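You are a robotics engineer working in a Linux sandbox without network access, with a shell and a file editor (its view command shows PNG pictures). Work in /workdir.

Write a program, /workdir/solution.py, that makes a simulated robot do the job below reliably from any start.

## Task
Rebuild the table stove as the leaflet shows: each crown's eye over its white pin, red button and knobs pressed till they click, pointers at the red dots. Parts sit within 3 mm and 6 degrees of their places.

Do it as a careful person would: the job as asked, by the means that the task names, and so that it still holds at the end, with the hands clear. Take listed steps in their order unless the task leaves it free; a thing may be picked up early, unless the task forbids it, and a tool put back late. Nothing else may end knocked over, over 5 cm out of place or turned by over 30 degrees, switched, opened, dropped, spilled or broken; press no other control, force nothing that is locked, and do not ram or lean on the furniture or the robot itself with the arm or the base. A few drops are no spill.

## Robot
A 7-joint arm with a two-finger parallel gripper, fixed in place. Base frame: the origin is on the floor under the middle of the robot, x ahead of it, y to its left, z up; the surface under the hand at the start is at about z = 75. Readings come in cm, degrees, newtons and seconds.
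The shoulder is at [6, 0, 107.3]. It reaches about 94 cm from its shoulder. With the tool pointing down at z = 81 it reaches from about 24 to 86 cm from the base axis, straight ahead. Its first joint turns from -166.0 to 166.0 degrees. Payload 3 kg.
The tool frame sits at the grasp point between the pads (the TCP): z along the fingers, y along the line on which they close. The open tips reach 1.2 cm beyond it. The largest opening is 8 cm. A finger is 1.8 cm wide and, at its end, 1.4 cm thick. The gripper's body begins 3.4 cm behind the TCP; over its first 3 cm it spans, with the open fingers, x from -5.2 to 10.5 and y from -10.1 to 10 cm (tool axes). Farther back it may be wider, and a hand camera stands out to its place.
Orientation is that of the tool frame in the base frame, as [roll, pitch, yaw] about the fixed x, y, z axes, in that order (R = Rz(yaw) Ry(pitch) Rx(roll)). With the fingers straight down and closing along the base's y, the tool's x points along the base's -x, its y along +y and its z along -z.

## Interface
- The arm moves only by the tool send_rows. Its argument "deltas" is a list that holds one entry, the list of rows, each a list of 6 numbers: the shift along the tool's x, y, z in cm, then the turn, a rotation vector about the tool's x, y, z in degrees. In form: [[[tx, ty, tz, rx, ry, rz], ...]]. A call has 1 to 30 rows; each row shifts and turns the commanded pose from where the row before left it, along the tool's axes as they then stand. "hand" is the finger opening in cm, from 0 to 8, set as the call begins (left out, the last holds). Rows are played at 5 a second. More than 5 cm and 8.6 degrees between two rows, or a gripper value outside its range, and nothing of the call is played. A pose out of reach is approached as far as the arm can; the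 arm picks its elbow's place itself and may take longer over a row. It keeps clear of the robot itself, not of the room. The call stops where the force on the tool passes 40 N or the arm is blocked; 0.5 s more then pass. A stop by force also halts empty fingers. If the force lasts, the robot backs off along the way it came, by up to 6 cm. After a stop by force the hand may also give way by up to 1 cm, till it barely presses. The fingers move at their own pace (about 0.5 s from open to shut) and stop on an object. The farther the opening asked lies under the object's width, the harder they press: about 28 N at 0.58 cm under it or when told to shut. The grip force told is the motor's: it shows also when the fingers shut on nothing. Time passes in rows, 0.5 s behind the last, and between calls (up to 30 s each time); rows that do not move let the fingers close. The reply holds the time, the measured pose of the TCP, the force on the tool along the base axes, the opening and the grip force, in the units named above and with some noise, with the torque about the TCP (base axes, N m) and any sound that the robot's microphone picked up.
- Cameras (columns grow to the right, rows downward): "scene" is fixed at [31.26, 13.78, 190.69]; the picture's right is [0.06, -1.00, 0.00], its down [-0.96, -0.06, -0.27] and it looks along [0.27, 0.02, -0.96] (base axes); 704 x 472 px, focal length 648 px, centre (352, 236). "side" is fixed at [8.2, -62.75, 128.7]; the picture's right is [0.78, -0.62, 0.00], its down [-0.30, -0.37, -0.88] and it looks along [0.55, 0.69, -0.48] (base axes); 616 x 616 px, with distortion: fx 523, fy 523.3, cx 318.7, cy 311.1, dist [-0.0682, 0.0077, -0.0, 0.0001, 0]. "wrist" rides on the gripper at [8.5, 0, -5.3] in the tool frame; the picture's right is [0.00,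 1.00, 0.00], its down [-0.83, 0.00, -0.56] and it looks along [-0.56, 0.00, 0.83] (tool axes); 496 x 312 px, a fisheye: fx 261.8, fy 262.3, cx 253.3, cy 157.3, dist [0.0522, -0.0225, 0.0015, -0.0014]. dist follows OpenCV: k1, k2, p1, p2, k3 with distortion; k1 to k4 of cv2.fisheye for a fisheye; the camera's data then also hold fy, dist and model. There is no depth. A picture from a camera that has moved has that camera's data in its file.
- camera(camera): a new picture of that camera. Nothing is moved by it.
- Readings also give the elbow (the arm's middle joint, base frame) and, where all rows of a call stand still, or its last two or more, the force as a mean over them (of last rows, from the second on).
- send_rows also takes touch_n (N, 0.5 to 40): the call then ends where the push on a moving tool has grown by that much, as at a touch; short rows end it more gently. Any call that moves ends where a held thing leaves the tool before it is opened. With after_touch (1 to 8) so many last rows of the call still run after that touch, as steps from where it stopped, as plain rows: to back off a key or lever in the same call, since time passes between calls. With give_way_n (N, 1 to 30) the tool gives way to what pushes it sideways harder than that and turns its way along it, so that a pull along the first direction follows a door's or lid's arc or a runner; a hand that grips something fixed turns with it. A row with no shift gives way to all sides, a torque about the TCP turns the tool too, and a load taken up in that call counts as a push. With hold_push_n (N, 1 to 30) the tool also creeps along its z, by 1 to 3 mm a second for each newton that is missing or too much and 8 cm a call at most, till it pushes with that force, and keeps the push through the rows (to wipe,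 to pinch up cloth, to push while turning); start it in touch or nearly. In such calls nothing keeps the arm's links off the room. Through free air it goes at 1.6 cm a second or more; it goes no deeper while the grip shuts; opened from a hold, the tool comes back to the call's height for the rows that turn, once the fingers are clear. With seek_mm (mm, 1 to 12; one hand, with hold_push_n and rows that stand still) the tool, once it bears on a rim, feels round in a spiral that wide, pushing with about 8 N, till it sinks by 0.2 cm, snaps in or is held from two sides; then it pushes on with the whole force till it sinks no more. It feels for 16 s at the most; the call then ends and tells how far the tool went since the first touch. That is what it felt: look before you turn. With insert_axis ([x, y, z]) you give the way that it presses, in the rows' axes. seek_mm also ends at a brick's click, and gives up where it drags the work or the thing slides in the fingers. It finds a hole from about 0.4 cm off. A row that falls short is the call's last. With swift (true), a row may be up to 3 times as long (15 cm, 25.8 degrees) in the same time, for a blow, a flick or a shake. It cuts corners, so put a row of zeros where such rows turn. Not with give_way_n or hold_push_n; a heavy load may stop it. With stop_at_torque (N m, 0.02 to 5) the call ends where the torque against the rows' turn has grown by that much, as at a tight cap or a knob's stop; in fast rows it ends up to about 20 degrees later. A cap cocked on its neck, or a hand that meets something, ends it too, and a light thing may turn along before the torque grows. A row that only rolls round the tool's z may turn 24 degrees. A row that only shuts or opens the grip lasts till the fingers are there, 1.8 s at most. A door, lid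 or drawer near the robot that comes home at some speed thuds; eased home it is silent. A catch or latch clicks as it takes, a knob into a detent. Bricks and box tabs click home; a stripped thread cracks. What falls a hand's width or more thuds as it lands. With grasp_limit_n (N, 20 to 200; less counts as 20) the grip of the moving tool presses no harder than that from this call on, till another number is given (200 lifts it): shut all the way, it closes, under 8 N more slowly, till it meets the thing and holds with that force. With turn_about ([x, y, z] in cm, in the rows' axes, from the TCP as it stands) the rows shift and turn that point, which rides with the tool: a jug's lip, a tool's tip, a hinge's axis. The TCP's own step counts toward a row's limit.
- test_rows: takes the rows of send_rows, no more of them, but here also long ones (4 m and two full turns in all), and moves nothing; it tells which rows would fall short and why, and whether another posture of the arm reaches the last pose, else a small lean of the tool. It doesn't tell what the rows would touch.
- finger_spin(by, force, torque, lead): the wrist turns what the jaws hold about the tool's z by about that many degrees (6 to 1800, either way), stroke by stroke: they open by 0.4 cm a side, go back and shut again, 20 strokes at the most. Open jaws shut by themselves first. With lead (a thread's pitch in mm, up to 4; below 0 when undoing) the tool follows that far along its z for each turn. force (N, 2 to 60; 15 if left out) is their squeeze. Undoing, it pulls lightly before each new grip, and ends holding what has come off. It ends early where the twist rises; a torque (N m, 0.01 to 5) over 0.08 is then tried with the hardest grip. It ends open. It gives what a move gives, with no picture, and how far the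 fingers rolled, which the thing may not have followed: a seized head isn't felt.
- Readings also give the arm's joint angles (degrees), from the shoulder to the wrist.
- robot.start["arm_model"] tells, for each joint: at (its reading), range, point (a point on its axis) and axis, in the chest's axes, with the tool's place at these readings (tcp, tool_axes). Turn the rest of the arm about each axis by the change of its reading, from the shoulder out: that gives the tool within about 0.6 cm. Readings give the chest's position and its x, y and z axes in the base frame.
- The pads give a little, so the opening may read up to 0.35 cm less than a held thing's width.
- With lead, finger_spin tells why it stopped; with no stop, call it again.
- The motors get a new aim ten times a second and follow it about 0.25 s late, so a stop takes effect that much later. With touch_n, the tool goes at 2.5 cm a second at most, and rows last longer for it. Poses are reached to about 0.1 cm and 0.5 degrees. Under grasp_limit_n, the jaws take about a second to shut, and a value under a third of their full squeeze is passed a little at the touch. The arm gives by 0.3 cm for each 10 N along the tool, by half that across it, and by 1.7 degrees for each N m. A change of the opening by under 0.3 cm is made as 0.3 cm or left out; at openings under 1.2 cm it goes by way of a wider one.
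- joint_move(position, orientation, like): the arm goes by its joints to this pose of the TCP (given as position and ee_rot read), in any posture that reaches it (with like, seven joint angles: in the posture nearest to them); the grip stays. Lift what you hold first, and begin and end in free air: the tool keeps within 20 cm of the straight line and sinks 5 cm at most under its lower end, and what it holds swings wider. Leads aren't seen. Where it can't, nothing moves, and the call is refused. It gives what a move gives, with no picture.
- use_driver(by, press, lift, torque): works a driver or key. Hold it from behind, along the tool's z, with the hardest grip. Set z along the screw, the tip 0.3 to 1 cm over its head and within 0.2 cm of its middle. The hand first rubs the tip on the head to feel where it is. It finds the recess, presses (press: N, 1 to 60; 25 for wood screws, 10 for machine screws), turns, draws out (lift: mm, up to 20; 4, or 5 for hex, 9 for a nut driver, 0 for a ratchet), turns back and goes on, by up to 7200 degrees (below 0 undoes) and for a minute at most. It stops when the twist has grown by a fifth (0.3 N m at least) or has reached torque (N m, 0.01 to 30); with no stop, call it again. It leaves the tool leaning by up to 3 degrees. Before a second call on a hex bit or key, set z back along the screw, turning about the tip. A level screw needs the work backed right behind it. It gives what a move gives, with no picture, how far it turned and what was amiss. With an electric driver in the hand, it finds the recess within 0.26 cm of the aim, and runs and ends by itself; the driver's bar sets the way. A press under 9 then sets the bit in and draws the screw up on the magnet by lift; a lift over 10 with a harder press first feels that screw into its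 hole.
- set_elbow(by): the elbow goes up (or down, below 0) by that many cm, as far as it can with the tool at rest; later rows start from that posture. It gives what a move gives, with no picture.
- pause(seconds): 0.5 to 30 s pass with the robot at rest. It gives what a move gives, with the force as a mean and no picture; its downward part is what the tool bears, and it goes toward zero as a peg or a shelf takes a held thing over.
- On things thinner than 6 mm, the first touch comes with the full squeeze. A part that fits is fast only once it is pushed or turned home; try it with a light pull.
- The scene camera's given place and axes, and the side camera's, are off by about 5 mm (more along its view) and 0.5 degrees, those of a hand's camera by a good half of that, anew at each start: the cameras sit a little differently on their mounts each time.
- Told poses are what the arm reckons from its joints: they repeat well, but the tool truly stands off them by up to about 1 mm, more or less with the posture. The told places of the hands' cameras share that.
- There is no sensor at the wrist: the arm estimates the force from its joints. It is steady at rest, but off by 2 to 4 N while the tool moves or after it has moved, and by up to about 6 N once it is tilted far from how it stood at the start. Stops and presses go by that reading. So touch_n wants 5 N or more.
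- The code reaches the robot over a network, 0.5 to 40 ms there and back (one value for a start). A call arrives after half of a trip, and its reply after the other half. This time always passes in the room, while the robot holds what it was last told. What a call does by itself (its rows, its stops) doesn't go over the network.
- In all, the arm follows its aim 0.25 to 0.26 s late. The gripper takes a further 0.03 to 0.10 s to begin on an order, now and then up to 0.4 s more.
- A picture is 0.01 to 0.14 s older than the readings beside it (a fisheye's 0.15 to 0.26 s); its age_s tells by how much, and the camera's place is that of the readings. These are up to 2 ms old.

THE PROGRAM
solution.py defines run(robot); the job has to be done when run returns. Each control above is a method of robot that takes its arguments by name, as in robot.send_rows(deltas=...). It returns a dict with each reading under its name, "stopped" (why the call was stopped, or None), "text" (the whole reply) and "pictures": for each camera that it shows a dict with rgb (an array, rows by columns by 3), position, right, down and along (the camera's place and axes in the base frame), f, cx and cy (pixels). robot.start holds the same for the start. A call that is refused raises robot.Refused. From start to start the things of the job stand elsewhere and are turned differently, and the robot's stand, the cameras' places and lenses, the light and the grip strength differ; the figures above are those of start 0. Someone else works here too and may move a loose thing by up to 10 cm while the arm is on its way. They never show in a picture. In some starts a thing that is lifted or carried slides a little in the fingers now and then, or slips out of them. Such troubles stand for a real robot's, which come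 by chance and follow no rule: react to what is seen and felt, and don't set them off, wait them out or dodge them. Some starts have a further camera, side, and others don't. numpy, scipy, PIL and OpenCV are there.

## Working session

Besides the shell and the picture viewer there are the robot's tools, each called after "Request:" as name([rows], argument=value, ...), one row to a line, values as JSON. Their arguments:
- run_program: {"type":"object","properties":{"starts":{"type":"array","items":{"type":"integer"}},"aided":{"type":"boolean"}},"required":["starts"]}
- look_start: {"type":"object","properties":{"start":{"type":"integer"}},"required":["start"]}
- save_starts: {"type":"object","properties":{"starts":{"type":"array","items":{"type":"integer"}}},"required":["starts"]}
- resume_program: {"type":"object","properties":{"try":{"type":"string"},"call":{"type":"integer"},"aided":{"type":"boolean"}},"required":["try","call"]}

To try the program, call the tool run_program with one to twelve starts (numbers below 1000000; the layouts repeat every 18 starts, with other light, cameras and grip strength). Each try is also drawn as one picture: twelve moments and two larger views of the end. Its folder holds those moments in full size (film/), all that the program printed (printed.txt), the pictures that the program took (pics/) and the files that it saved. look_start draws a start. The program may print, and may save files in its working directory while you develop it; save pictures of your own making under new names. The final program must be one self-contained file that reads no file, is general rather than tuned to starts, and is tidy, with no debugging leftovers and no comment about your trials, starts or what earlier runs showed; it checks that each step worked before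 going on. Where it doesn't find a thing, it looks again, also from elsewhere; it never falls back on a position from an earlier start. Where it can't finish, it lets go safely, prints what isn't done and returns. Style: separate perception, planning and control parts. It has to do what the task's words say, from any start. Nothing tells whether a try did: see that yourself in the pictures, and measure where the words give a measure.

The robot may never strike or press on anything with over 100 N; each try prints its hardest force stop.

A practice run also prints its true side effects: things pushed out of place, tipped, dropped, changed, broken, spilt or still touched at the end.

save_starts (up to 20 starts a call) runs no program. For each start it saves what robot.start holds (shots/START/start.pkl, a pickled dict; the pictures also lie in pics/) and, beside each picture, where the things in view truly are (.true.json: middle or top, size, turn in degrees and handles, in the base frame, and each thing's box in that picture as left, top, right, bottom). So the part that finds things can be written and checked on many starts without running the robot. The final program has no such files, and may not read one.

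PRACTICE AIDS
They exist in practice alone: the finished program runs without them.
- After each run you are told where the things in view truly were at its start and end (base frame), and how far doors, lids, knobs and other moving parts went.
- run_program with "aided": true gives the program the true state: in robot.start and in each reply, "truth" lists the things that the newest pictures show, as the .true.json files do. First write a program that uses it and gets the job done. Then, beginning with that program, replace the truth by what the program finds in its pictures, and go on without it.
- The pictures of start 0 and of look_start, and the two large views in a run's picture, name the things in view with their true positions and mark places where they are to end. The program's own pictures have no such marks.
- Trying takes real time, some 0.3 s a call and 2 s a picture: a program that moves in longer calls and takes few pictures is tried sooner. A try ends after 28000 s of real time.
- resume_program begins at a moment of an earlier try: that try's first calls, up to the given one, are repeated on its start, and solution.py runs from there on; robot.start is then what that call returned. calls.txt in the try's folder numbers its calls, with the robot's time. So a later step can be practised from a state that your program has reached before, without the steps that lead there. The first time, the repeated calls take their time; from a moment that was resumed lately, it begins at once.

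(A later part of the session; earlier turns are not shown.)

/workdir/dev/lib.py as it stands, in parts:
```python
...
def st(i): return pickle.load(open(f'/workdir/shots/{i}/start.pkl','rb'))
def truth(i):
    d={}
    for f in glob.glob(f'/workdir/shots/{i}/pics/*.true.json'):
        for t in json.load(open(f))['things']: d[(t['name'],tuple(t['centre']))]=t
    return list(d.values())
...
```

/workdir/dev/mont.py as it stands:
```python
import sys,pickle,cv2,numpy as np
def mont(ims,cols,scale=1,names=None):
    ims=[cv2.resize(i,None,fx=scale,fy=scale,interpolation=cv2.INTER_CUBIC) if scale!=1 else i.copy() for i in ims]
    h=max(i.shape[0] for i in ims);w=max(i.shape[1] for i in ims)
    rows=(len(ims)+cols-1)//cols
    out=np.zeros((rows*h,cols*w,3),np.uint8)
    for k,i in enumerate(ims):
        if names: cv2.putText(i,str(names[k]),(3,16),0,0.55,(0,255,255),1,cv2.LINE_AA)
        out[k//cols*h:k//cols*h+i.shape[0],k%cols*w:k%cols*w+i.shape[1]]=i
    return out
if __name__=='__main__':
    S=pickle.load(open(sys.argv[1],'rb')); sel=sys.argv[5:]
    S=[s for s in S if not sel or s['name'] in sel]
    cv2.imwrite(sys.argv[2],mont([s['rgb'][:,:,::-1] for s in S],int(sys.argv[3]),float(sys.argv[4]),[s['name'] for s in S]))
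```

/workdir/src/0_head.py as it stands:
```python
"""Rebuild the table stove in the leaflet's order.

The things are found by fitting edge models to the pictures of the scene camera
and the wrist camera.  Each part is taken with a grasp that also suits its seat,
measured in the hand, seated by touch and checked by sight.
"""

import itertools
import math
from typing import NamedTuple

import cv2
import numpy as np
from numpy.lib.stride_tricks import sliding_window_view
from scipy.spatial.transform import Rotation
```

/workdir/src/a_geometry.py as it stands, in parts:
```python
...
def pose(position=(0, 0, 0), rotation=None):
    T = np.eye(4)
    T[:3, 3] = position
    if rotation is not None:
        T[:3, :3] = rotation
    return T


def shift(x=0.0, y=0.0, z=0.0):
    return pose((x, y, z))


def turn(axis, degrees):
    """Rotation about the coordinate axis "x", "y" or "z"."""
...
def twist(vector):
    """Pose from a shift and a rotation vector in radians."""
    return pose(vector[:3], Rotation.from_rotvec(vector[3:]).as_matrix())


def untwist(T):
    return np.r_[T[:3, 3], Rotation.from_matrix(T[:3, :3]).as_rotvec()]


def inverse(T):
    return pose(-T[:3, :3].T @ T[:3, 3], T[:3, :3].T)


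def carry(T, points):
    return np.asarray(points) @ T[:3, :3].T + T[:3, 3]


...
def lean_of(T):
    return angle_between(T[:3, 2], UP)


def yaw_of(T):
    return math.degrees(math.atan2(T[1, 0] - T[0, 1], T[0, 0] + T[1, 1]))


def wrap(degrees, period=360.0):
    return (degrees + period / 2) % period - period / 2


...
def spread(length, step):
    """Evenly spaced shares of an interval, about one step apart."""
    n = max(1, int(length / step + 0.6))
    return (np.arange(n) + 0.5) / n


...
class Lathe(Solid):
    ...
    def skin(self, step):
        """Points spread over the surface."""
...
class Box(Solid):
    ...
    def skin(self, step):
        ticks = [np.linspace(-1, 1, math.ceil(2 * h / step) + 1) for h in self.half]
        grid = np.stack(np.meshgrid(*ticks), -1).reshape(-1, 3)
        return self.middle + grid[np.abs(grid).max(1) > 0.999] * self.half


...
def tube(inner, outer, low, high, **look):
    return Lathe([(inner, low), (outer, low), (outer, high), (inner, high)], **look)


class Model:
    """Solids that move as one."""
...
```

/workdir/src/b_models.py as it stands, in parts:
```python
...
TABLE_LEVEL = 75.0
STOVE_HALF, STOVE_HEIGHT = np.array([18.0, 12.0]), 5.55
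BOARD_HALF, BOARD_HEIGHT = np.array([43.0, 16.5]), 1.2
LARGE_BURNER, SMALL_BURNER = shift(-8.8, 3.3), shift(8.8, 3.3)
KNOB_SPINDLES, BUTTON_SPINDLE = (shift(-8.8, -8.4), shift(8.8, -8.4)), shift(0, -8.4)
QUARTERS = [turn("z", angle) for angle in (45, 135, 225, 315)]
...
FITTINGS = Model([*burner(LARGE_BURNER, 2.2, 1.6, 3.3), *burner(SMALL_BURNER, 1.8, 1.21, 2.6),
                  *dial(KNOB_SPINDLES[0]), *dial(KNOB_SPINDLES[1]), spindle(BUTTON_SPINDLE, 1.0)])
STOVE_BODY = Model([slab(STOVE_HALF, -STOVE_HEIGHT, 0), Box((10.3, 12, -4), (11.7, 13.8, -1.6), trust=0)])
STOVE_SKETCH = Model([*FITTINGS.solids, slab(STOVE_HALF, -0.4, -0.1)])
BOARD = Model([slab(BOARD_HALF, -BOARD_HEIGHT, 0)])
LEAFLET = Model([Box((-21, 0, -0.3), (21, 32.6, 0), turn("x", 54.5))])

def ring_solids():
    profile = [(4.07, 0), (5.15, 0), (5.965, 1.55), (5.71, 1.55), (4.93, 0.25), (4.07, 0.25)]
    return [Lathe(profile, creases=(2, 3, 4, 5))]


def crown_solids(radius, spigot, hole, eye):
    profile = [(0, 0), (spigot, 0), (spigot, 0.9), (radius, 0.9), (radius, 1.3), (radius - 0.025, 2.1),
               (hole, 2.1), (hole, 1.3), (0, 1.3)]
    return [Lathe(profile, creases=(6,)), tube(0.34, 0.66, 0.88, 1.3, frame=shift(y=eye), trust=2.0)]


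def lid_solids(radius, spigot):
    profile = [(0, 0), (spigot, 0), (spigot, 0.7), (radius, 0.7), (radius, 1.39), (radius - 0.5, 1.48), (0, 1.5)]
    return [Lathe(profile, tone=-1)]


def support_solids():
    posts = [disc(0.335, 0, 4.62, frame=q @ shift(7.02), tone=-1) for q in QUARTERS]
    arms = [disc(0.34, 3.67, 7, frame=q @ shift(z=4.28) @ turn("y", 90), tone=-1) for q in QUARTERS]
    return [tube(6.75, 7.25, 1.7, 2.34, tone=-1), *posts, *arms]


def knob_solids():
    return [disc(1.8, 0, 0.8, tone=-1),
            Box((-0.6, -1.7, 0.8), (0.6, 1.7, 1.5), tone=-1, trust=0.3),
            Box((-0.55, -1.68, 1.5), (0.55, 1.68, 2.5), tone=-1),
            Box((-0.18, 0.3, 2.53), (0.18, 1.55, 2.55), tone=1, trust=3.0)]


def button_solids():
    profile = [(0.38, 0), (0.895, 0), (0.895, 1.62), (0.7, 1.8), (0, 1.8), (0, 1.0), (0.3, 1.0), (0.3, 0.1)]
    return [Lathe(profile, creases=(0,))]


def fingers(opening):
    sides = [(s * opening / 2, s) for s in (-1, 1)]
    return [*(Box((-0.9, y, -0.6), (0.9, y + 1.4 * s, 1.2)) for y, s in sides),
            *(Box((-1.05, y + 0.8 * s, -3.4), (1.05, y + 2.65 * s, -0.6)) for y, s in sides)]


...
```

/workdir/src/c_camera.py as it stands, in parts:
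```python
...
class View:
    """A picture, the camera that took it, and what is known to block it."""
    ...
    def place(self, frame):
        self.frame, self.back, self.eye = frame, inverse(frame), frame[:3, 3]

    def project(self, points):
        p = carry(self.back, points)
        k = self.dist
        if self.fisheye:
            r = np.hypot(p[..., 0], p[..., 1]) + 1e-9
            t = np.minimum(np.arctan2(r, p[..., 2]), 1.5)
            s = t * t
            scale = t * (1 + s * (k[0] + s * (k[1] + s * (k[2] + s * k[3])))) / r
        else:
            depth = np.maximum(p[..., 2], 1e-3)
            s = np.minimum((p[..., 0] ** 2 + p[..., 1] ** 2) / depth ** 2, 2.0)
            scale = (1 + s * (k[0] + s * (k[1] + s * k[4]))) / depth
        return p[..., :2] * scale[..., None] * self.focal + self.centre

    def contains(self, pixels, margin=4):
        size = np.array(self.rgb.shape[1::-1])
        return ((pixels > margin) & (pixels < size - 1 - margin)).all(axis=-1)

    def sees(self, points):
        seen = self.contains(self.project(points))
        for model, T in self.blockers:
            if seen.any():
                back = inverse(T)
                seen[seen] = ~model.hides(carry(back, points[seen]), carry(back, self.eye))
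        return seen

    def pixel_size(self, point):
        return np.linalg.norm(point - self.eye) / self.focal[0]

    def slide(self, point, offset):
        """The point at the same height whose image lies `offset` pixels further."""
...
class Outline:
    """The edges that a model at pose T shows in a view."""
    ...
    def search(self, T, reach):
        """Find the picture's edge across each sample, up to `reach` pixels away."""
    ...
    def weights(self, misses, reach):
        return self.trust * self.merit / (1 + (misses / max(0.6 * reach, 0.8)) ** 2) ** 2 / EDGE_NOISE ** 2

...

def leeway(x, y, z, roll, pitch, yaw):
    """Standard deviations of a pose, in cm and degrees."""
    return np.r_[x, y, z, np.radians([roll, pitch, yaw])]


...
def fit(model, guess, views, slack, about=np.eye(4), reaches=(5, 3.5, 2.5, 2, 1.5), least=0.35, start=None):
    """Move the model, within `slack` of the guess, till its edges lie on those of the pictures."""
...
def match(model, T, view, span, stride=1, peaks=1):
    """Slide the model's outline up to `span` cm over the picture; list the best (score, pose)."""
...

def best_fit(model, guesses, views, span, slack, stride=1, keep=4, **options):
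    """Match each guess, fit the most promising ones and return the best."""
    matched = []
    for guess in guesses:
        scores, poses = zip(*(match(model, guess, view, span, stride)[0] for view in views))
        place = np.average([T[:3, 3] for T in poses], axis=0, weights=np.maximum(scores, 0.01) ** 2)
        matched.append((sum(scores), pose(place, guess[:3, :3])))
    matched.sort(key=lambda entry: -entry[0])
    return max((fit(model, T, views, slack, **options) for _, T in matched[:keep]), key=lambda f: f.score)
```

```bash
cd /workdir; export OMP_NUM_THREADS=1 OPENBLAS_NUM_THREADS=1
python - <<'EOF'
s=open('/workdir/src/b_models.py').read()
s=s.replace('LEAFLET = Model([Box((-21, 0, -0.3), (21, 32.6, 0), turn("x", 54.5))])','LEAFLET = Model([Box((-21, 0, -0.2), (21, 31, 0), turn("x", 62))])')
i=s.index('def fingers(opening)')
s=s[:i]+'''def is_neutral(r, g, b):
    return np.abs(r - b) < 0.2 * (r + b) + 6


def is_brass(r, g, b):
    return (g - b > 0.36 * (g + b)) & (r - g < 0.27 * (r + g)) & (r > g)


def is_red(r, g, b):
    return r - g > 0.29 * (r + g)


class Kind:
    """A kind of part: its shape and colour, and after how many degrees it looks the same (0: round)."""

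    def __init__(self, name, solids, hue, period=0):
        self.name, self.hue, self.period = name, hue, period
        self.model, self.core = Model(solids), Model(solids[:1])
        self.cloud = self.model.skin(0.35)
        self.middle = self.core.centres[0]
        self.radius = np.hypot(*self.core.skin(1).T[:2]).max()


RING = Kind("drip ring", ring_solids(), is_neutral)
LARGE_CROWN = Kind("large crown", crown_solids(2.8, 1.47, 1.25, 3.3), is_brass, 360)
SMALL_CROWN = Kind("small crown", crown_solids(2.1, 1.07, 0.86, 2.6), is_brass, 360)
LARGE_LID = Kind("large lid", lid_solids(2.79, 1.15), is_neutral)
SMALL_LID = Kind("small lid", lid_solids(2.09, 0.77), is_neutral)
SUPPORT = Kind("pan support", support_solids(), is_neutral, 90)
KNOB = Kind("knob", knob_solids(), is_neutral, 360)
BUTTON = Kind("red button", button_solids(), is_red)

LEAFLET_STEPS = [
    ("left drip ring", RING, LARGE_BURNER), ("right drip ring", RING, SMALL_BURNER),
    ("large crown", LARGE_CROWN, LARGE_BURNER @ shift(z=0.5)),
    ("small crown", SMALL_CROWN, SMALL_BURNER @ shift(z=0.5)),
    ("large lid", LARGE_LID, LARGE_BURNER @ shift(z=1.9)),
    ("small lid", SMALL_LID, SMALL_BURNER @ shift(z=1.9)),
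    ("left pan support", SUPPORT, LARGE_BURNER), ("right pan support", SUPPORT, SMALL_BURNER),
    ("left knob", KNOB, KNOB_SPINDLES[0]), ("right knob", KNOB, KNOB_SPINDLES[1]),
    ("red button", BUTTON, BUTTON_SPINDLE)]


'''+s[i:]
open('/workdir/src/b_models.py','w').write(s)
s=open('/workdir/src/c_camera.py').read()
s=s.replace('''    """Match each guess, fit the most promising ones and return the best."""''','''    """Match each guess, fit the most promising ones and return them, the best first."""''').replace('def best_fit(','def best_fits(')
s=s.replace("    return max((fit(model, T, views, slack, **options) for _, T in matched[:keep]), key=lambda f: f.score)","    return by_score(fit(model, T, views, slack, **options) for _, T in matched[:keep])")
s=s.replace('''def leeway(''','''def by_score(fits):
    return sorted(fits, key=lambda f: -f.score)


def leeway(''')
open('/workdir/src/c_camera.py','w').write(s)
EOF
cat > src/d_perception.py <<'EOF'
# ============================================================================
# Perception: what is known of the workplace, and finding its things
# ============================================================================

COARSE = (6, 5, 4, 3, 2, 1.5)
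CREDIBLE, CONVINCING = 0.42, 0.56


class Part:
    """A part of the stove: its seat in the stove's frame and where it was last seen."""

    def __init__(self, name, kind, seat):
        self.name, self.kind, self.seat = name, kind, seat
        self.pose, self.seated = None, False


class Workplace:
    def __init__(self):
        self.stove = self.board = self.leaflet = None
        self.parts = [Part(*step) for step in LEAFLET_STEPS]

    def move_stove(self, T):
        for part in self.parts:
            if part.seated:
                part.pose = T @ inverse(self.stove) @ part.pose
        self.stove = T

    def ground(self, points):
        """Height of the surface under each point: the table, the board or the stove's top."""
        on_board, on_stove = (carry(inverse(T), points) for T in (self.board, self.stove))
        level = TABLE_LEVEL + BOARD_HEIGHT * (np.abs(on_board[..., :2]) < BOARD_HALF).all(-1)
        top = points[..., 2] - on_stove[..., 2] / self.stove[2, 2]
        return np.where((np.abs(on_stove[..., :2]) < STOVE_HALF).all(-1), top, level)

    def onto_ground(self, eye, point, height):
        """Where the ray through a point first comes to `height` over the ground."""
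        levels = np.arange(TABLE_LEVEL + 9, TABLE_LEVEL - 0.2, -0.1) + height
        ray = eye + (point - eye) * ((levels - eye[2]) / (point[2] - eye[2]))[:, None]
        return ray[np.argmax(levels <= self.ground(ray) + height)]

    def bodies(self, without=None):
        """The models and poses of all that is known to stand on the table."""
        parts = [(p.kind.model, p.pose) for p in self.parts if p is not without and p.pose is not None]
        return [(STOVE_BODY, self.stove), (FITTINGS, self.stove), *parts]

    def spots(self, spacing):
        """A grid of points over the part of the table where things may lie."""
        grid = [(x, y, 0) for x in spread(112, spacing) * 112 - 56 for y in spread(68, spacing) * 68 - 40]
        return carry(self.board, grid)


def find_stove(view):
    """Search a whole picture for the stove."""
    level = TABLE_LEVEL + BOARD_HEIGHT + STOVE_HEIGHT
    middle = view.eye + view.frame[:3, 2] * (level - view.eye[2]) / view.frame[2, 2]
    guesses = [pose(middle) @ turn("z", yaw) for yaw in range(0, 360, 6)]
    span = 0.4 * np.linalg.norm(middle - view.eye)
    rough = best_fits(STOVE_SKETCH, guesses, [view], span, leeway(3, 3, 2, 2, 2, 10), 4, reaches=COARSE)[0]
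    return fit(FITTINGS, rough.pose, [view], leeway(1, 1, 1, 2, 2, 3))


def find_board(view, stove):
    """The board near the stove; its y axis points away from the robot."""
    view = view.behind([(STOVE_BODY, stove)])
    guesses = [shift(*stove[:2, 3], TABLE_LEVEL + BOARD_HEIGHT) @ turn("z", yaw) for yaw in range(0, 180, 3)]
    found = best_fits(BOARD, guesses, [view], 28, leeway(3, 3, 0.01, 0.002, 0.002, 10), 4, reaches=COARSE)[0]
    facing_away = found.pose[:2, 1] @ found.pose[:2, 3] > 0
    return found if facing_away else found._replace(pose=found.pose @ turn("z", 180))


def find_leaflet(view, board):
    behind = board @ shift(0, BOARD_HALF[1] + 2, -BOARD_HEIGHT)
    guesses = [behind @ turn("z", yaw) for yaw in range(-30, 31, 5)]
    return best_fits(LEAFLET, guesses, [view], 12, leeway(3, 3, 0.01, 0.2, 0.002, 10), 3, reaches=COARSE)[0]


def calibrate(views, stove):
    """Fit the stove and the wrist camera's true place on its mount to views from all round."""
    correction = np.eye(4)
    slack = np.r_[leeway(2, 2, 2, 3, 3, 3), leeway(0.2, 0.2, 0.2, 0.3, 0.3, 0.3)]
    for reach in (7, 6, 5, 4, 3, 2.5, 2, 2, 1.5):
        normal, pull = np.diag(slack ** -2.0), np.r_[np.zeros(6), -untwist(correction) / slack[6:] ** 2]
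        for view in views:
            view.place(view.told @ correction)
            outline = Outline(FITTINGS, stove, view).search(stove, reach)
            misses = outline.misses(stove)
            slopes = np.c_[outline.slopes(stove, np.eye(4)), -outline.slopes(stove, inverse(stove) @ view.frame)]
            weighted = slopes.T * outline.weights(misses, reach)
            normal, pull = normal + weighted @ slopes, pull + weighted @ misses
        step = np.linalg.solve(normal, pull)
        stove, correction = stove @ twist(step[:6]), correction @ twist(step[6:])
    for view in views:
        view.place(view.told @ correction)
    return stove, correction


def hue_share(kind, T, views):
    """Share of the part's picture that has the part's colour."""
    points, hits = carry(T, kind.cloud[::1 + len(kind.cloud) // 250]), []
    for view in views:
        columns, rows = np.round(view.project(points[view.sees(points)])).astype(int).T
        hits += list(kind.hue(*view.rgb[rows, columns].T))
    return np.mean(hits) if hits else 0.0


def leaned(degrees, count):
    """Rotations that lean a thing by the given angle in `count` directions."""
    return [turn("z", a) @ turn("x", degrees) @ turn("z", -a) for a in np.arange(count) * 360 / count]


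def standing_guesses(kind, point, ground):
    """Upright poses at a point; wide parts may hang over an edge."""
    around = point + kind.radius * 0.8 * np.array([T[:3, 0] for T in QUARTERS])
    level = np.median(np.r_[ground(around), ground(point)])
    leans = [np.eye(4), *leaned(6, 6), *leaned(12, 8)] if kind.radius > 5 else [np.eye(4)]
    return [shift(*point[:2], level + kind.middle[2]) @ lean @ pose(-kind.middle) for lean in leans]


def tumbled_guesses(kind, point, ground):
    """Poses at a point that lean, lie or stand on their head."""
    guesses = []
    for degrees in range(18, 181, 18):
        for lean in leaned(degrees, max(1, round(20 * math.sin(math.radians(degrees))))):
            T = lean @ pose(-kind.middle)
            guesses.append(shift(*point[:2], ground(point) - carry(T, kind.cloud)[:, 2].min()) @ T)
    return guesses


def identify(kind, guesses, views, span, keep=3):
    """Fit a part near the guesses: first its round core, then its turn about its own axis."""
    slack, about = leeway(1, 1, 0.5, 4, 4, 8), pose(kind.middle)
    if kind is KNOB:
        guesses = [T @ turn("z", yaw) for T in guesses for yaw in range(0, 360, 15 if len(guesses) < 9 else 45)]
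    shape = kind.model if kind is KNOB else kind.core
    fits = best_fits(shape, guesses, views, span, slack, keep=keep, about=about)
    if kind.period:
        turns = [turn("z", yaw) for yaw in np.arange(0, kind.period, math.degrees(0.3 / kind.radius))]
        fits = [best_fits(kind.model, [f.pose @ T for T in turns], views, 0.3, slack, keep=3, about=about)[0]
                for f in fits[:1 + keep // 4]]
    return by_score(f._replace(score=f.score * min(1.0, 2 * hue_share(kind, f.pose, views))) for f in fits)[0]


def sightings(kind, view, workplace, count=6):
    """The likeliest places of a kind of part in a picture, the best first."""
    spacing = 0.2 * (view.eye[2] - TABLE_LEVEL)
    peaks = []
    for spot in workplace.spots(spacing):
        if view.contains(view.project(spot)):
            peaks += match(kind.core, pose(spot), view, 0.6 * spacing, peaks=6)
    peaks = sorted(peaks, key=lambda peak: -peak[0])[:40]
    peaks = [(score * min(1.0, 0.1 + 2 * hue_share(kind, T, [view])), T) for score, T in peaks]
    points = []
    for _, T in sorted(peaks, key=lambda peak: -peak[0]):
        point = workplace.onto_ground(view.eye, carry(T, kind.middle), kind.middle[2])
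        if len(points) < count and all(np.linalg.norm(point - other) > 2 for other in points):
            points.append(point)
    return by_score(identify(kind, standing_guesses(kind, p, workplace.ground), [view], 1.0) for p in points)
EOF
python - <<'EOF'
s=open('/workdir/src/c_camera.py').read()
s=s.replace('''    def project(self, points):''','''    def behind(self, bodies):
        """The same view with further bodies, as (model, pose), in the way."""
        view = copy.copy(self)
        view.blockers = [*self.blockers, *bodies]
        return view

    def project(self, points):''')
open('/workdir/src/c_camera.py','w').write(s)
s=open('/workdir/src/0_head.py').read()
s=s.replace('import itertools','import copy\nimport itertools')
open('/workdir/src/0_head.py','w').write(s)
EOF
cat > dev/p3.py <<'EOF'
exec(open('/workdir/dev/lib.py').read())
KEY={RING:'drip ring',LARGE_CROWN:'large brass',SMALL_CROWN:'small brass',LARGE_LID:'large black',SMALL_LID:'small black',SUPPORT:'support',KNOB:'knob',BUTTON:'button'}
for i in map(int,sys.argv[1:]):
    v=View(st(i)['pictures']['scene']); t0=time.time(); w=Workplace()
    w.stove=find_stove(v).pose; w.board=find_board(v,w.stove).pose; l=find_leaflet(v,w.board)
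    v=v.behind([(STOVE_BODY,w.stove)]); line=[]
    for k,key in KEY.items():
        tr=[t for t in truth(i) if key in t['name']]; o=[]
        for f in sightings(k,v,w)[:4]:
            c=carry(f.pose,k.middle); t=min(tr,key=lambda t:np.linalg.norm(c[:2]-t['centre'][:2])); d=np.linalg.norm(c[:2]-t['centre'][:2])
            ye=wrap(yaw_of(f.pose)-t['yaw'],k.period) if k.period else 0
            o.append(f"{f.score:.2f}"+(('*'+(f'(y{ye:.0f})' if abs(ye)>6 else '')+(f'(t{lean_of(f.pose):.0f}/{t["tilt"]})' if abs(lean_of(f.pose)-t['tilt'])>4 else '')) if d<2.7 else ''))
        line.append(k.name[:7]+' '+' '.join(o))
    print(i,f'leaf {l.score:.2f}',' | '.join(line),round(time.time()-t0),flush=True)
EOF
python dev/p3.py 0 1 2 3 4 5 6 7 8 > /tmp/a & python dev/p3.py 9 10 11 12 13 14 15 16 17 > /tmp/b; wait; cat /tmp/a /tmp/b
```

```text
0 leaf 0.89 drip ri 0.71* 0.39* 0.29 0.28 | large c 0.62* 0.27 0.00 0.00 | small c 0.75*(t5/0) 0.31 0.30 0.00 | large l 0.95* 0.36 0.36 0.31 | small l 0.93* 0.66 0.65 0.42 | pan sup 0.74* 0.74* 0.26 0.22 | knob 0.69* 0.66* 0.40 0.39 | red but 0.58*(t5/0) 0.49 0.40 0.39 10
1 leaf 0.88 drip ri 0.77* 0.70* 0.38 0.37 | large c 0.63* 0.23 0.00 0.00 | small c 0.67* 0.28 0.00 0.00 | large l 0.96* 0.39 0.37 0.35 | small l 0.96* 0.72 0.66 0.44 | pan sup 0.75* 0.62* 0.45 0.24 | knob 0.72* 0.66* 0.37 0.35 | red but 0.69* 0.48 0.44 0.39 10
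2 leaf 0.90 drip ri 0.92* 0.64* 0.35 0.34 | large c 0.60* 0.20 0.00 0.00 | small c 0.76* 0.36 0.28 0.13 | large l 0.92* 0.40 0.39 0.38 | small l 0.93* 0.58 0.56 0.44 | pan sup 0.73* 0.62* 0.43 0.24 | knob 0.65* 0.64* 0.40 0.39 | red but 0.85* 0.53 0.52 0.42 10
3 leaf 0.81 drip ri 0.77* 0.74* 0.44 0.34 | large c 0.62*(y59) 0.35 0.28 0.22 | small c 0.68* 0.38 0.32 0.31 | large l 0.91* 0.51 0.40 0.37 | small l 0.92* 0.88 0.84 0.48 | pan sup 0.78* 0.78* 0.23 0.21 | knob 0.64* 0.46 0.37 0.34 | red but 0.51 0.49 0.45 0.43 10
4 leaf 0.68 drip ri 0.90* 0.42* 0.36*(t10/0) 0.33 | large c 0.62*(y76) 0.31 0.24 0.00 | small c 0.67* 0.32 0.30 0.13 | large l 0.93* 0.40 0.38 0.38 | small l 0.91* 0.76 0.72 0.38 | pan sup 0.77* 0.77* 0.22 0.17 | knob 0.67* 0.63* 0.40 0.36 | red but 0.44 0.39 0.35*(t4/0) 0.31 9
5 leaf 0.88 drip ri 0.90* 0.66* 0.30 0.29 | large c 0.64* 0.25 0.21 0.00 | small c 0.65* 0.28 0.26 0.00 | large l 0.88* 0.47 0.37 0.35 | small l 0.90* 0.63 0.62 0.44 | pan sup 0.77* 0.70* 0.26 0.21 | knob 0.69* 0.63* 0.42 0.33 | red but 0.38 0.37 0.31 0.31 10
6 leaf 0.92 drip ri 0.68* 0.60*(t6/0) 0.53 0.32 | large c 0.59* 0.26 0.22 0.00 | small c 0.65* 0.30 0.27 0.00 | large l 0.91* 0.45 0.37 0.35 | small l 0.93* 0.59 0.58 0.39 | pan sup 0.74* 0.74* 0.24 0.18 | knob 0.67* 0.57* 0.38 0.33 | red but 0.63 0.60 0.52 0.50*(t1/90) 9
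7 leaf 0.90 drip ri 0.78*(t8/0) 0.68*(t4/0) 0.34 0.30 | large c 0.59* 0.21 0.14 0.00 | small c 0.72*(t9/0) 0.24 0.24 0.00 | large l 0.94* 0.35 0.34 0.27 | small l 0.96* 0.42 0.40 0.39 | pan sup 0.73* 0.57* 0.24 0.23 | knob 0.66* 0.65* 0.36 0.32 | red but 0.43 0.40 0.40 0.38 10
8 leaf 0.88 drip ri 0.62*(t4/0) 0.62*(t4/0) 0.35 0.34 | large c 0.60* 0.23 0.21 0.19 | small c 0.76* 0.30 0.26 0.18 | large l 0.85* 0.41 0.39 0.36 | small l 0.87* 0.63 0.60 0.43 | pan sup 0.73* 0.69* 0.28 0.23 | knob 0.63* 0.62* 0.39 0.37 | red but 0.58* 0.57 0.55 0.49 11
9 leaf 0.84 drip ri 0.73* 0.73* 0.73* 0.26 | large c 0.75*(t5/0) 0.24 0.19 0.00 | small c 0.81*(t10/0) 0.27 0.24 0.00 | large l 0.87* 0.37 0.25 0.18 | small l 0.92* 0.47 0.39 0.37 | pan sup 0.72* 0.23 0.22 0.20 | knob 0.76* 0.72* 0.41 0.36 | red but 0.83* 0.51 0.40 0.20 10
10 leaf 0.72 drip ri 0.90* 0.90* 0.61*(t4/0) 0.43 | large c 0.61* 0.33 0.29 0.00 | small c 0.66*(y178) 0.32 0.29 0.27 | large l 0.90* 0.41 0.34 0.31 | small l 0.91* 0.68 0.66 0.46 | pan sup 0.75* 0.74* 0.29 0.21 | knob 0.71* 0.61* 0.38 0.38 | red but 0.53 0.51 0.49* 0.48 10
11 leaf 0.82 drip ri 0.86* 0.74* 0.37 0.35 | large c 0.64* 0.38 0.29 0.00 | small c 0.68* 0.30 0.27 0.00 | large l 0.96* 0.34 0.34 0.33 | small l 0.94* 0.77 0.77 0.51 | pan sup 0.78* 0.74* 0.39 0.23 | knob 0.71* 0.46 0.38 0.36 | red but 0.40 0.38 0.36 0.35 10
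12 leaf 0.71 drip ri 0.86* 0.71* 0.42 0.29 | large c 0.60* 0.48 0.00 0.00 | small c 0.63* 0.27 0.00 0.00 | large l 0.89* 0.39 0.37 0.34 | small l 0.91* 0.64 0.61 0.39 | pan sup 0.76* 0.76* 0.37 0.23 | knob 0.63* 0.61* 0.39 0.33 | red but 0.58*(t4/0) 0.57 0.50 0.47 10
13 leaf 0.73 drip ri 0.89* 0.68* 0.38* 0.30 | large c 0.61* 0.26 0.01 0.01 | small c 0.67* 0.31 0.25 0.02 | large l 0.89* 0.40 0.37 0.31 | small l 0.92* 0.61 0.61 0.42 | pan sup 0.78* 0.77* 0.22 0.19 | knob 0.71* 0.68* 0.44 0.41 | red but 0.54*(t6/0) 0.44 0.38 0.34 10
14 leaf 0.90 drip ri 0.91* 0.70* 0.39 0.39 | large c 0.63* 0.28 0.24 0.00 | small c 0.65* 0.29 0.27 0.00 | large l 0.93* 0.42 0.40 0.39 | small l 0.93* 0.50 0.49 0.45 | pan sup 0.79* 0.78* 0.35 0.22 | knob 0.69* 0.65* 0.43 0.39 | red but 0.72* 0.42 0.33 0.33 10
15 leaf 0.78 drip ri 0.83*(t17/10) 0.64* 0.33 0.30 | large c 0.67*(y69)(t5/0) 0.23 0.20 0.00 | small c 0.70* 0.38 0.32 0.23 | large l 0.90* 0.43 0.37 0.36 | small l 0.93* 0.60 0.54 0.35 | pan sup 0.76* 0.70* 0.22 0.21 | knob 0.67* 0.34 0.34 0.32 | red but 0.48 0.45 0.36 0.35 9
16 leaf 0.80 drip ri 0.82*(t5/0) 0.67* 0.37*(t14/0) 0.33 | large c 0.51*(t4/0) 0.25 0.00 0.00 | small c 0.64*(y-146)(t5/0) 0.28 0.00 0.00 | large l 0.95* 0.35 0.34 0.31 | small l 0.95* 0.54 0.46 0.38 | pan sup 0.71* 0.70* 0.23 0.21 | knob 0.69* 0.67* 0.30 0.30 | red but 0.79* 0.51 0.48 0.47 10
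17 leaf 0.84 drip ri 0.85* 0.70* 0.32 0.30 | large c 0.63* 0.52 0.35 0.27 | small c 0.67* 0.36 0.32 0.25 | large l 0.89* 0.37 0.34 0.33 | small l 0.92* 0.70 0.68 0.42 | pan sup 0.76* 0.76* 0.74* 0.22 | knob 0.64* 0.60* 0.41 0.39 | red but 0.51 0.49*(t5/0) 0.48 0.44 10
```

```bash
cd /workdir; export OMP_NUM_THREADS=1 OPENBLAS_NUM_THREADS=1
grep -h -o "stopped in row[^\"]*" runs/*/calls.txt runs/*/printed.txt | cut -c1-400 | sort | uniq | head -8; head -c 1200 runs/006_start13/calls.txt
python - <<'EOF'
s=open('/workdir/src/d_perception.py').read()
a=s.index('def hue_share'); b=s.index('def leaned')
s=s[:a]+'''def hue_share(hue, points, views):
    hits = []
    for view in views:
        columns, rows = np.round(view.project(points[view.sees(points)])).astype(int).T
        hits += list(hue(*view.rgb[rows, columns].T))
    return np.mean(hits) if hits else 0.0


def colour_factor(kind, T, views):
    """From 0 to 1: the part shows its colour and, if that is a bright one, its surroundings don't."""
    inside = hue_share(kind.hue, carry(T, kind.cloud[::1 + len(kind.cloud) // 250]), views)
    halo = carry(T, kind.middle) + tube(kind.radius + 1.2, kind.radius + 2.5, 0, 0.1).skin(1.2)
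    outside = 0.0 if kind.hue is is_neutral else hue_share(kind.hue, halo, views)
    return min(1.0, 2 * inside) * min(1.0, 1.25 * (1 - outside))


def colour_patches(kind, view, spots):
    """Points where a picture shows a patch of the part's colour and about its size."""
    mask = kind.hue(*view.rgb.transpose(2, 0, 1)).astype(np.uint8)
    _, _, stats, centres = cv2.connectedComponentsWithStats(mask)
    pixels, points = view.project(spots), []
    for area, centre in zip(stats[1:, cv2.CC_STAT_AREA], centres[1:]):
        k = np.argmin(np.linalg.norm(pixels - centre, axis=1))
        if 0.3 < area * view.pixel_size(spots[k]) ** 2 / (np.pi * kind.radius ** 2) < 2.5:
            points.append(view.slide(spots[k] + kind.middle, centre - view.project(spots[k] + kind.middle)))
    return points


'''+s[b:]
s=s.replace("f.score * min(1.0, 2 * hue_share(kind, f.pose, views))","f.score * colour_factor(kind, f.pose, views)")
a=s.index('def sightings')
s=s[:a]+'''def likely_points(kind, view, workplace, count):
    """Where a picture is most like a kind of part, by its outline and its colour."""
    spacing = 0.2 * (view.eye[2] - TABLE_LEVEL)
    spots = workplace.spots(spacing)
    spots = spots[view.contains(view.project(spots), -20)]
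    peaks = [peak for spot in spots for peak in match(kind.core, pose(spot), view, 0.6 * spacing, peaks=6)]
    peaks = sorted(peaks, key=lambda peak: -peak[0])[:30]
    if kind.hue is not is_neutral and len(spots):
        peaks += [(0.6, pose(point - kind.middle)) for point in colour_patches(kind, view, spots)]
    points = []
    for _, T in sorted(peaks, key=lambda peak: -peak[0] * (0.1 + colour_factor(kind, peak[1], [view]))):
        point = workplace.onto_ground(view.eye, carry(T, kind.middle), kind.middle[2])
        if workplace.within_bounds(point) and all(np.linalg.norm(point - p) > 1 + kind.radius / 2 for p in points):
            points.append(point)
    return points[:count]


def sightings(kind, view, workplace, count=5):
    """Fits of a kind of part at its likeliest places in a picture, the best first."""
    return by_score(identify(kind, standing_guesses(kind, point, workplace.ground), [view], 0.8)
                    for point in likely_points(kind, view, workplace, count))
'''
s=s.replace('''        grid = [(x, y, 0) for x in spread(112, spacing) * 112 - 56 for y in spread(68, spacing) * 68 - 40]
        return carry(self.board, grid)
''','''        xs, ys = (low + (high - low) * spread(high - low, spacing) for low, high in BOUNDS)
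        return carry(self.board, [(x, y, 0) for x in xs for y in ys])

    def within_bounds(self, point):
        x, y, _ = carry(inverse(self.board), point)
        return BOUNDS[0][0] < x < BOUNDS[0][1] and BOUNDS[1][0] < y < BOUNDS[1][1]
''')
s=s.replace("CREDIBLE, CONVINCING","BOUNDS = ((-57, 57), (-42, 30))  # where things are looked for, in the board's frame\nCREDIBLE, CONVINCING")
open('/workdir/src/d_perception.py','w').write(s)
EOF
python dev/p3.py 0 3 4 5 6 7 8 > /tmp/a & python dev/p3.py 10 11 12 13 15 17 > /tmp/b; wait; cat /tmp/a /tmp/b
```

```text
stopped in row 12: the force on the tool changed by as much as was asked; the commanded pose now lies on the row's line, as far along as the tool got [-1.3, -0.4, 2.6] 0.24 37.8 {'stopped in row 12': 
stopped in row 13: the force on the tool changed by as much as was asked; the commanded pose now lies on the row's line, as far along as the tool got [-0.9, -0.6, 1.8] 0.4 37.9 {'stopped in row 13': 
stopped in row 2: the held thing left the tool; the commanded pose is now the measured one [0.6, -0.5, -1.5] 0.0 26.9 {'heard': 'thud', 'stops so far': '1, the hardest at 40 N', 'stopped in row 2': 'the held thing left the tool; the commanded pose is now the measured one'}
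stopped in row 9: the force on the tool changed by as much as was asked; the commanded pose now lies on the row's line, as far along as the tool got [-1.6, -3.2, 3.1] 0.2 38.2 {'stopped in row 9': 
1 2.4 s send_rows
2 3.6 s send_rows
3 4.6 s send_rows
4 5.3 s send_rows
5 7.0 s send_rows
6 8.4 s send_rows
7 9.3 s send_rows
8 9.3 s camera
9 10.7 s send_rows
10 13.2 s send_rows
11 14.9 s send_rows
12 17.1 s send_rows
13 18.0 s send_rows
14 18.1 s camera
15 19.8 s send_rows
16 20.7 s send_rows
17 20.8 s camera
18 23.7 s send_rows
19 25.9 s send_rows
20 28.0 s send_rows
21 29.0 s send_rows
22 29.7 s send_rows
23 30.4 s send_rows
24 31.4 s send_rows
25 31.4 s camera
26 32.1 s send_rows
27 32.9 s send_rows
28 33.6 s send_rows
29 34.3 s send_rows
30 35.1 s send_rows
31 35.8 s send_rows
32 36.5 s send_rows
33 37.3 s send_rows
34 38.0 s send_rows
35 38.7 s send_rows
36 39.5 s send_rows
37 40.2 s send_rows
38 40.9 s send_rows
39 41.7 s send_rows
40 42.4 s send_rows
41 42.4 s camera
42 44.4 s send_rows
43 45.7 s send_rows
44 46.6 s send_rows
45 46.7 s camera
46 47.6 s send_rows
47 48.9 s send_rows
48 50.2 s send_rows
49 51.3 s send_rows
50 52.1 s send_rows
51 53.8 s send_rows
52 54.9 s send_rows
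53 55.9 s send_rows
54 55.9 s camera
55 57.2 s send_rows
56 59.4 s send_rows
57 60.9 s send_rows
58 63.0 s send_rows
59 64.0 s send_rows
60 64.0 s camera
61 65.0 s send_rows
62 65.9 s send_rows
60 leaf 0.89 drip ri 0.71* 0.36* 0.31 0.28 | large c 0.62* 0.25 0.18 0.16 | small c 0.75*(t5/0) 0.25 0.24 0.24 | large l 0.95* 0.37 0.36 0.28 | small l 0.93* 0.66 0.65 0.42 | pan sup 0.74* 0.74* 0.22 0.11 | knob 0.69* 0.66* 0.39 0.32 | red but 0.58*(t5/0) 0.43 0.29 0.26 9
3 leaf 0.81 drip ri 0.77* 0.75* 0.43 0.34 | large c 0.62*(y59) 0.24 0.24 0.21 | small c 0.67* 0.32 0.31 0.26 | large l 0.90* 0.48 0.38 0.37 | small l 0.92* 0.88 0.84 0.47 | pan sup 0.78* 0.78* 0.23 0.22 | knob 0.64* 0.39 0.34 0.27 | red but 0.39 0.29 0.26 0.22 9
4 leaf 0.68 drip ri 0.90* 0.36*(t10/0) 0.35 0.32 | large c 0.63*(y76) 0.28 0.26 0.24 | small c 0.67* 0.31 0.30 0.27 | large l 0.93* 0.37 0.37 0.25 | small l 0.91* 0.77 0.71 0.37 | pan sup 0.77* 0.77* 0.20 0.11 | knob 0.68* 0.63* 0.37 0.34 | red but 0.37* 0.34 0.32 0.29 9
5 leaf 0.88 drip ri 0.90* 0.66* 0.29 0.27 | large c 0.64* 0.28 0.22 0.21 | small c 0.65* 0.27 0.24 0.24 | large l 0.88* 0.38 0.35 0.32 | small l 0.90* 0.63 0.62 0.39 | pan sup 0.77* 0.70* 0.29 0.21 | knob 0.69* 0.63* 0.35 0.34 | red but 0.31 0.25 0.25 0.23 9
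6 leaf 0.92 drip ri 0.68* 0.61*(t6/0) 0.53 0.32 | large c 0.58* 0.32 0.21 0.21 | small c 0.64* 0.28 0.27 0.23 | large l 0.91* 0.45 0.41 0.35 | small l 0.93* 0.59 0.58 0.38 | pan sup 0.74* 0.74* 0.24 0.16 | knob 0.68* 0.39 0.34 0.25 | red but 0.50*(t1/90) 0.49 0.39 0.32 8
7 leaf 0.90 drip ri 0.85* 0.68* 0.34 0.27 | large c 0.61* 0.30 0.17 0.14 | small c 0.73*(t10/0) 0.27 0.25 0.22 | large l 0.94* 0.35 0.33 0.32 | small l 0.96* 0.40 0.39 0.39 | pan sup 0.73* 0.57* 0.24 0.23 | knob 0.66* 0.65* 0.30 0.28 | red but 0.37 0.34 0.34 0.32* 8
8 leaf 0.88 drip ri 0.65* 0.62*(t4/0) 0.34 0.34 | large c 0.60* 0.30 0.21 0.21 | small c 0.76* 0.25 0.23 0.22 | large l 0.85* 0.41 0.36 0.36 | small l 0.87* 0.63 0.60 0.45 | pan sup 0.73* 0.69* 0.29 0.23 | knob 0.64* 0.62* 0.34 0.34 | red but 0.56* 0.45 0.39 0.28 8
10 leaf 0.72 drip ri 0.90* 0.65* 0.44 0.31 | large c 0.61* 0.33 0.24 0.21 | small c 0.66*(y178) 0.27 0.27 0.16 | large l 0.90* 0.41 0.31 0.30 | small l 0.92* 0.69 0.66 0.46 | pan sup 0.75* 0.74* 0.33 0.21 | knob 0.71* 0.61* 0.37 0.34 | red but 0.46 0.43* 0.40 0.27 9
11 leaf 0.82 drip ri 0.86* 0.74* 0.37 0.36 | large c 0.63* 0.39 0.34 0.22 | small c 0.68* 0.30 0.29 0.26 | large l 0.97* 0.34 0.32 0.32 | small l 0.94* 0.77 0.76 0.51 | pan sup 0.78* 0.74* 0.38 0.22 | knob 0.72* 0.37 0.34 0.24 | red but 0.35 0.32 0.30 0.27 9
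12 leaf 0.71 drip ri 0.86* 0.74* 0.36 0.30 | large c 0.61* 0.39 0.25 0.24 | small c 0.63*(y-56) 0.28 0.23 0.23 | large l 0.90* 0.39 0.34 0.26 | small l 0.91* 0.64 0.61 0.37 | pan sup 0.76* 0.76* 0.31 0.23 | knob 0.63* 0.61* 0.36 0.31 | red but 0.55* 0.45 0.39 0.24 9
13 leaf 0.73 drip ri 0.89* 0.68* 0.30 0.28 | large c 0.61* 0.32 0.25 0.17 | small c 0.67* 0.26 0.25 0.25 | large l 0.88* 0.42 0.37 0.31 | small l 0.92* 0.61 0.57 0.42 | pan sup 0.78* 0.77* 0.22 0.19 | knob 0.71* 0.68* 0.39 0.34 | red but 0.44*(t5/0) 0.39 0.34 0.32 8
15 leaf 0.78 drip ri 0.83*(t17/10) 0.65* 0.35 0.30 | large c 0.67*(y78)(t5/0) 0.27 0.26 0.23 | small c 0.69* 0.30 0.30 0.23 | large l 0.90* 0.43 0.34 0.24 | small l 0.93* 0.60 0.54 0.34 | pan sup 0.76* 0.70* 0.21 0.20 | knob 0.67* 0.34 0.34 0.27 | red but 0.46 0.39 0.31 0.30 8
17 leaf 0.84 drip ri 0.85* 0.70* 0.30 0.29 | large c 0.63* 0.51 0.23 0.19 | small c 0.67* 0.28 0.26 0.21 | large l 0.89* 0.37 0.33 0.33 | small l 0.92* 0.70 0.68 0.42 | pan sup 0.76* 0.74* 0.22 0.18 | knob 0.64* 0.61* 0.34 0.33 | red but 0.48*(t4/0) 0.41 0.40 0.33 9
```

```bash
cd /workdir; export OMP_NUM_THREADS=1 OPENBLAS_NUM_THREADS=1
cat > dev/p4.py <<'EOF'
exec(open('/workdir/dev/lib.py').read())
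ims=[];M=[]
for i in (4,5,7,10,13,17):
    v=View(st(i)['pictures']['scene']); t=[t for t in truth(i) if 'button' in t['name']][0]
    c=np.round(v.project(np.array(t['centre']))).astype(int)
    crop=v.rgb[c[1]-20:c[1]+20,c[0]-20:c[0]+20]
    ims.append(cv2.resize(crop[:,:,::-1].astype(np.uint8),None,fx=5,fy=5,interpolation=cv2.INTER_NEAREST))
    r,g,b=v.rgb.transpose(2,0,1); red=(r-g)/(r+g+1e-3)
    print(i,np.sort(red[c[1]-20:c[1]+20,c[0]-20:c[0]+20].ravel())[[-10,-40,-80,-200,800]].round(2))
    M.append((is_red(r,g,b)*np.array([0,0,255])[:,None,None]+is_brass(r,g,b)*np.array([0,255,255])[:,None,None]+is_neutral(r,g,b)*70).transpose(1,2,0).clip(0,255).astype(np.uint8))
a=mont(M,3,0.7); b=np.hstack(ims)
cv2.imwrite('v/a.png',np.vstack([a[:,:1470],np.pad(b,((0,0),(0,270),(0,0)))]))
EOF
python dev/p4.py
```

```text
4 [ 0.53  0.44  0.4   0.13 -0.01]
5 [0.12 0.12 0.12 0.11 0.  ]
7 [0.49 0.45 0.21 0.15 0.13]
10 [0.56 0.53 0.44 0.16 0.14]
13 [0.54 0.48 0.44 0.16 0.14]
17 [0.57 0.53 0.47 0.16 0.14]
```

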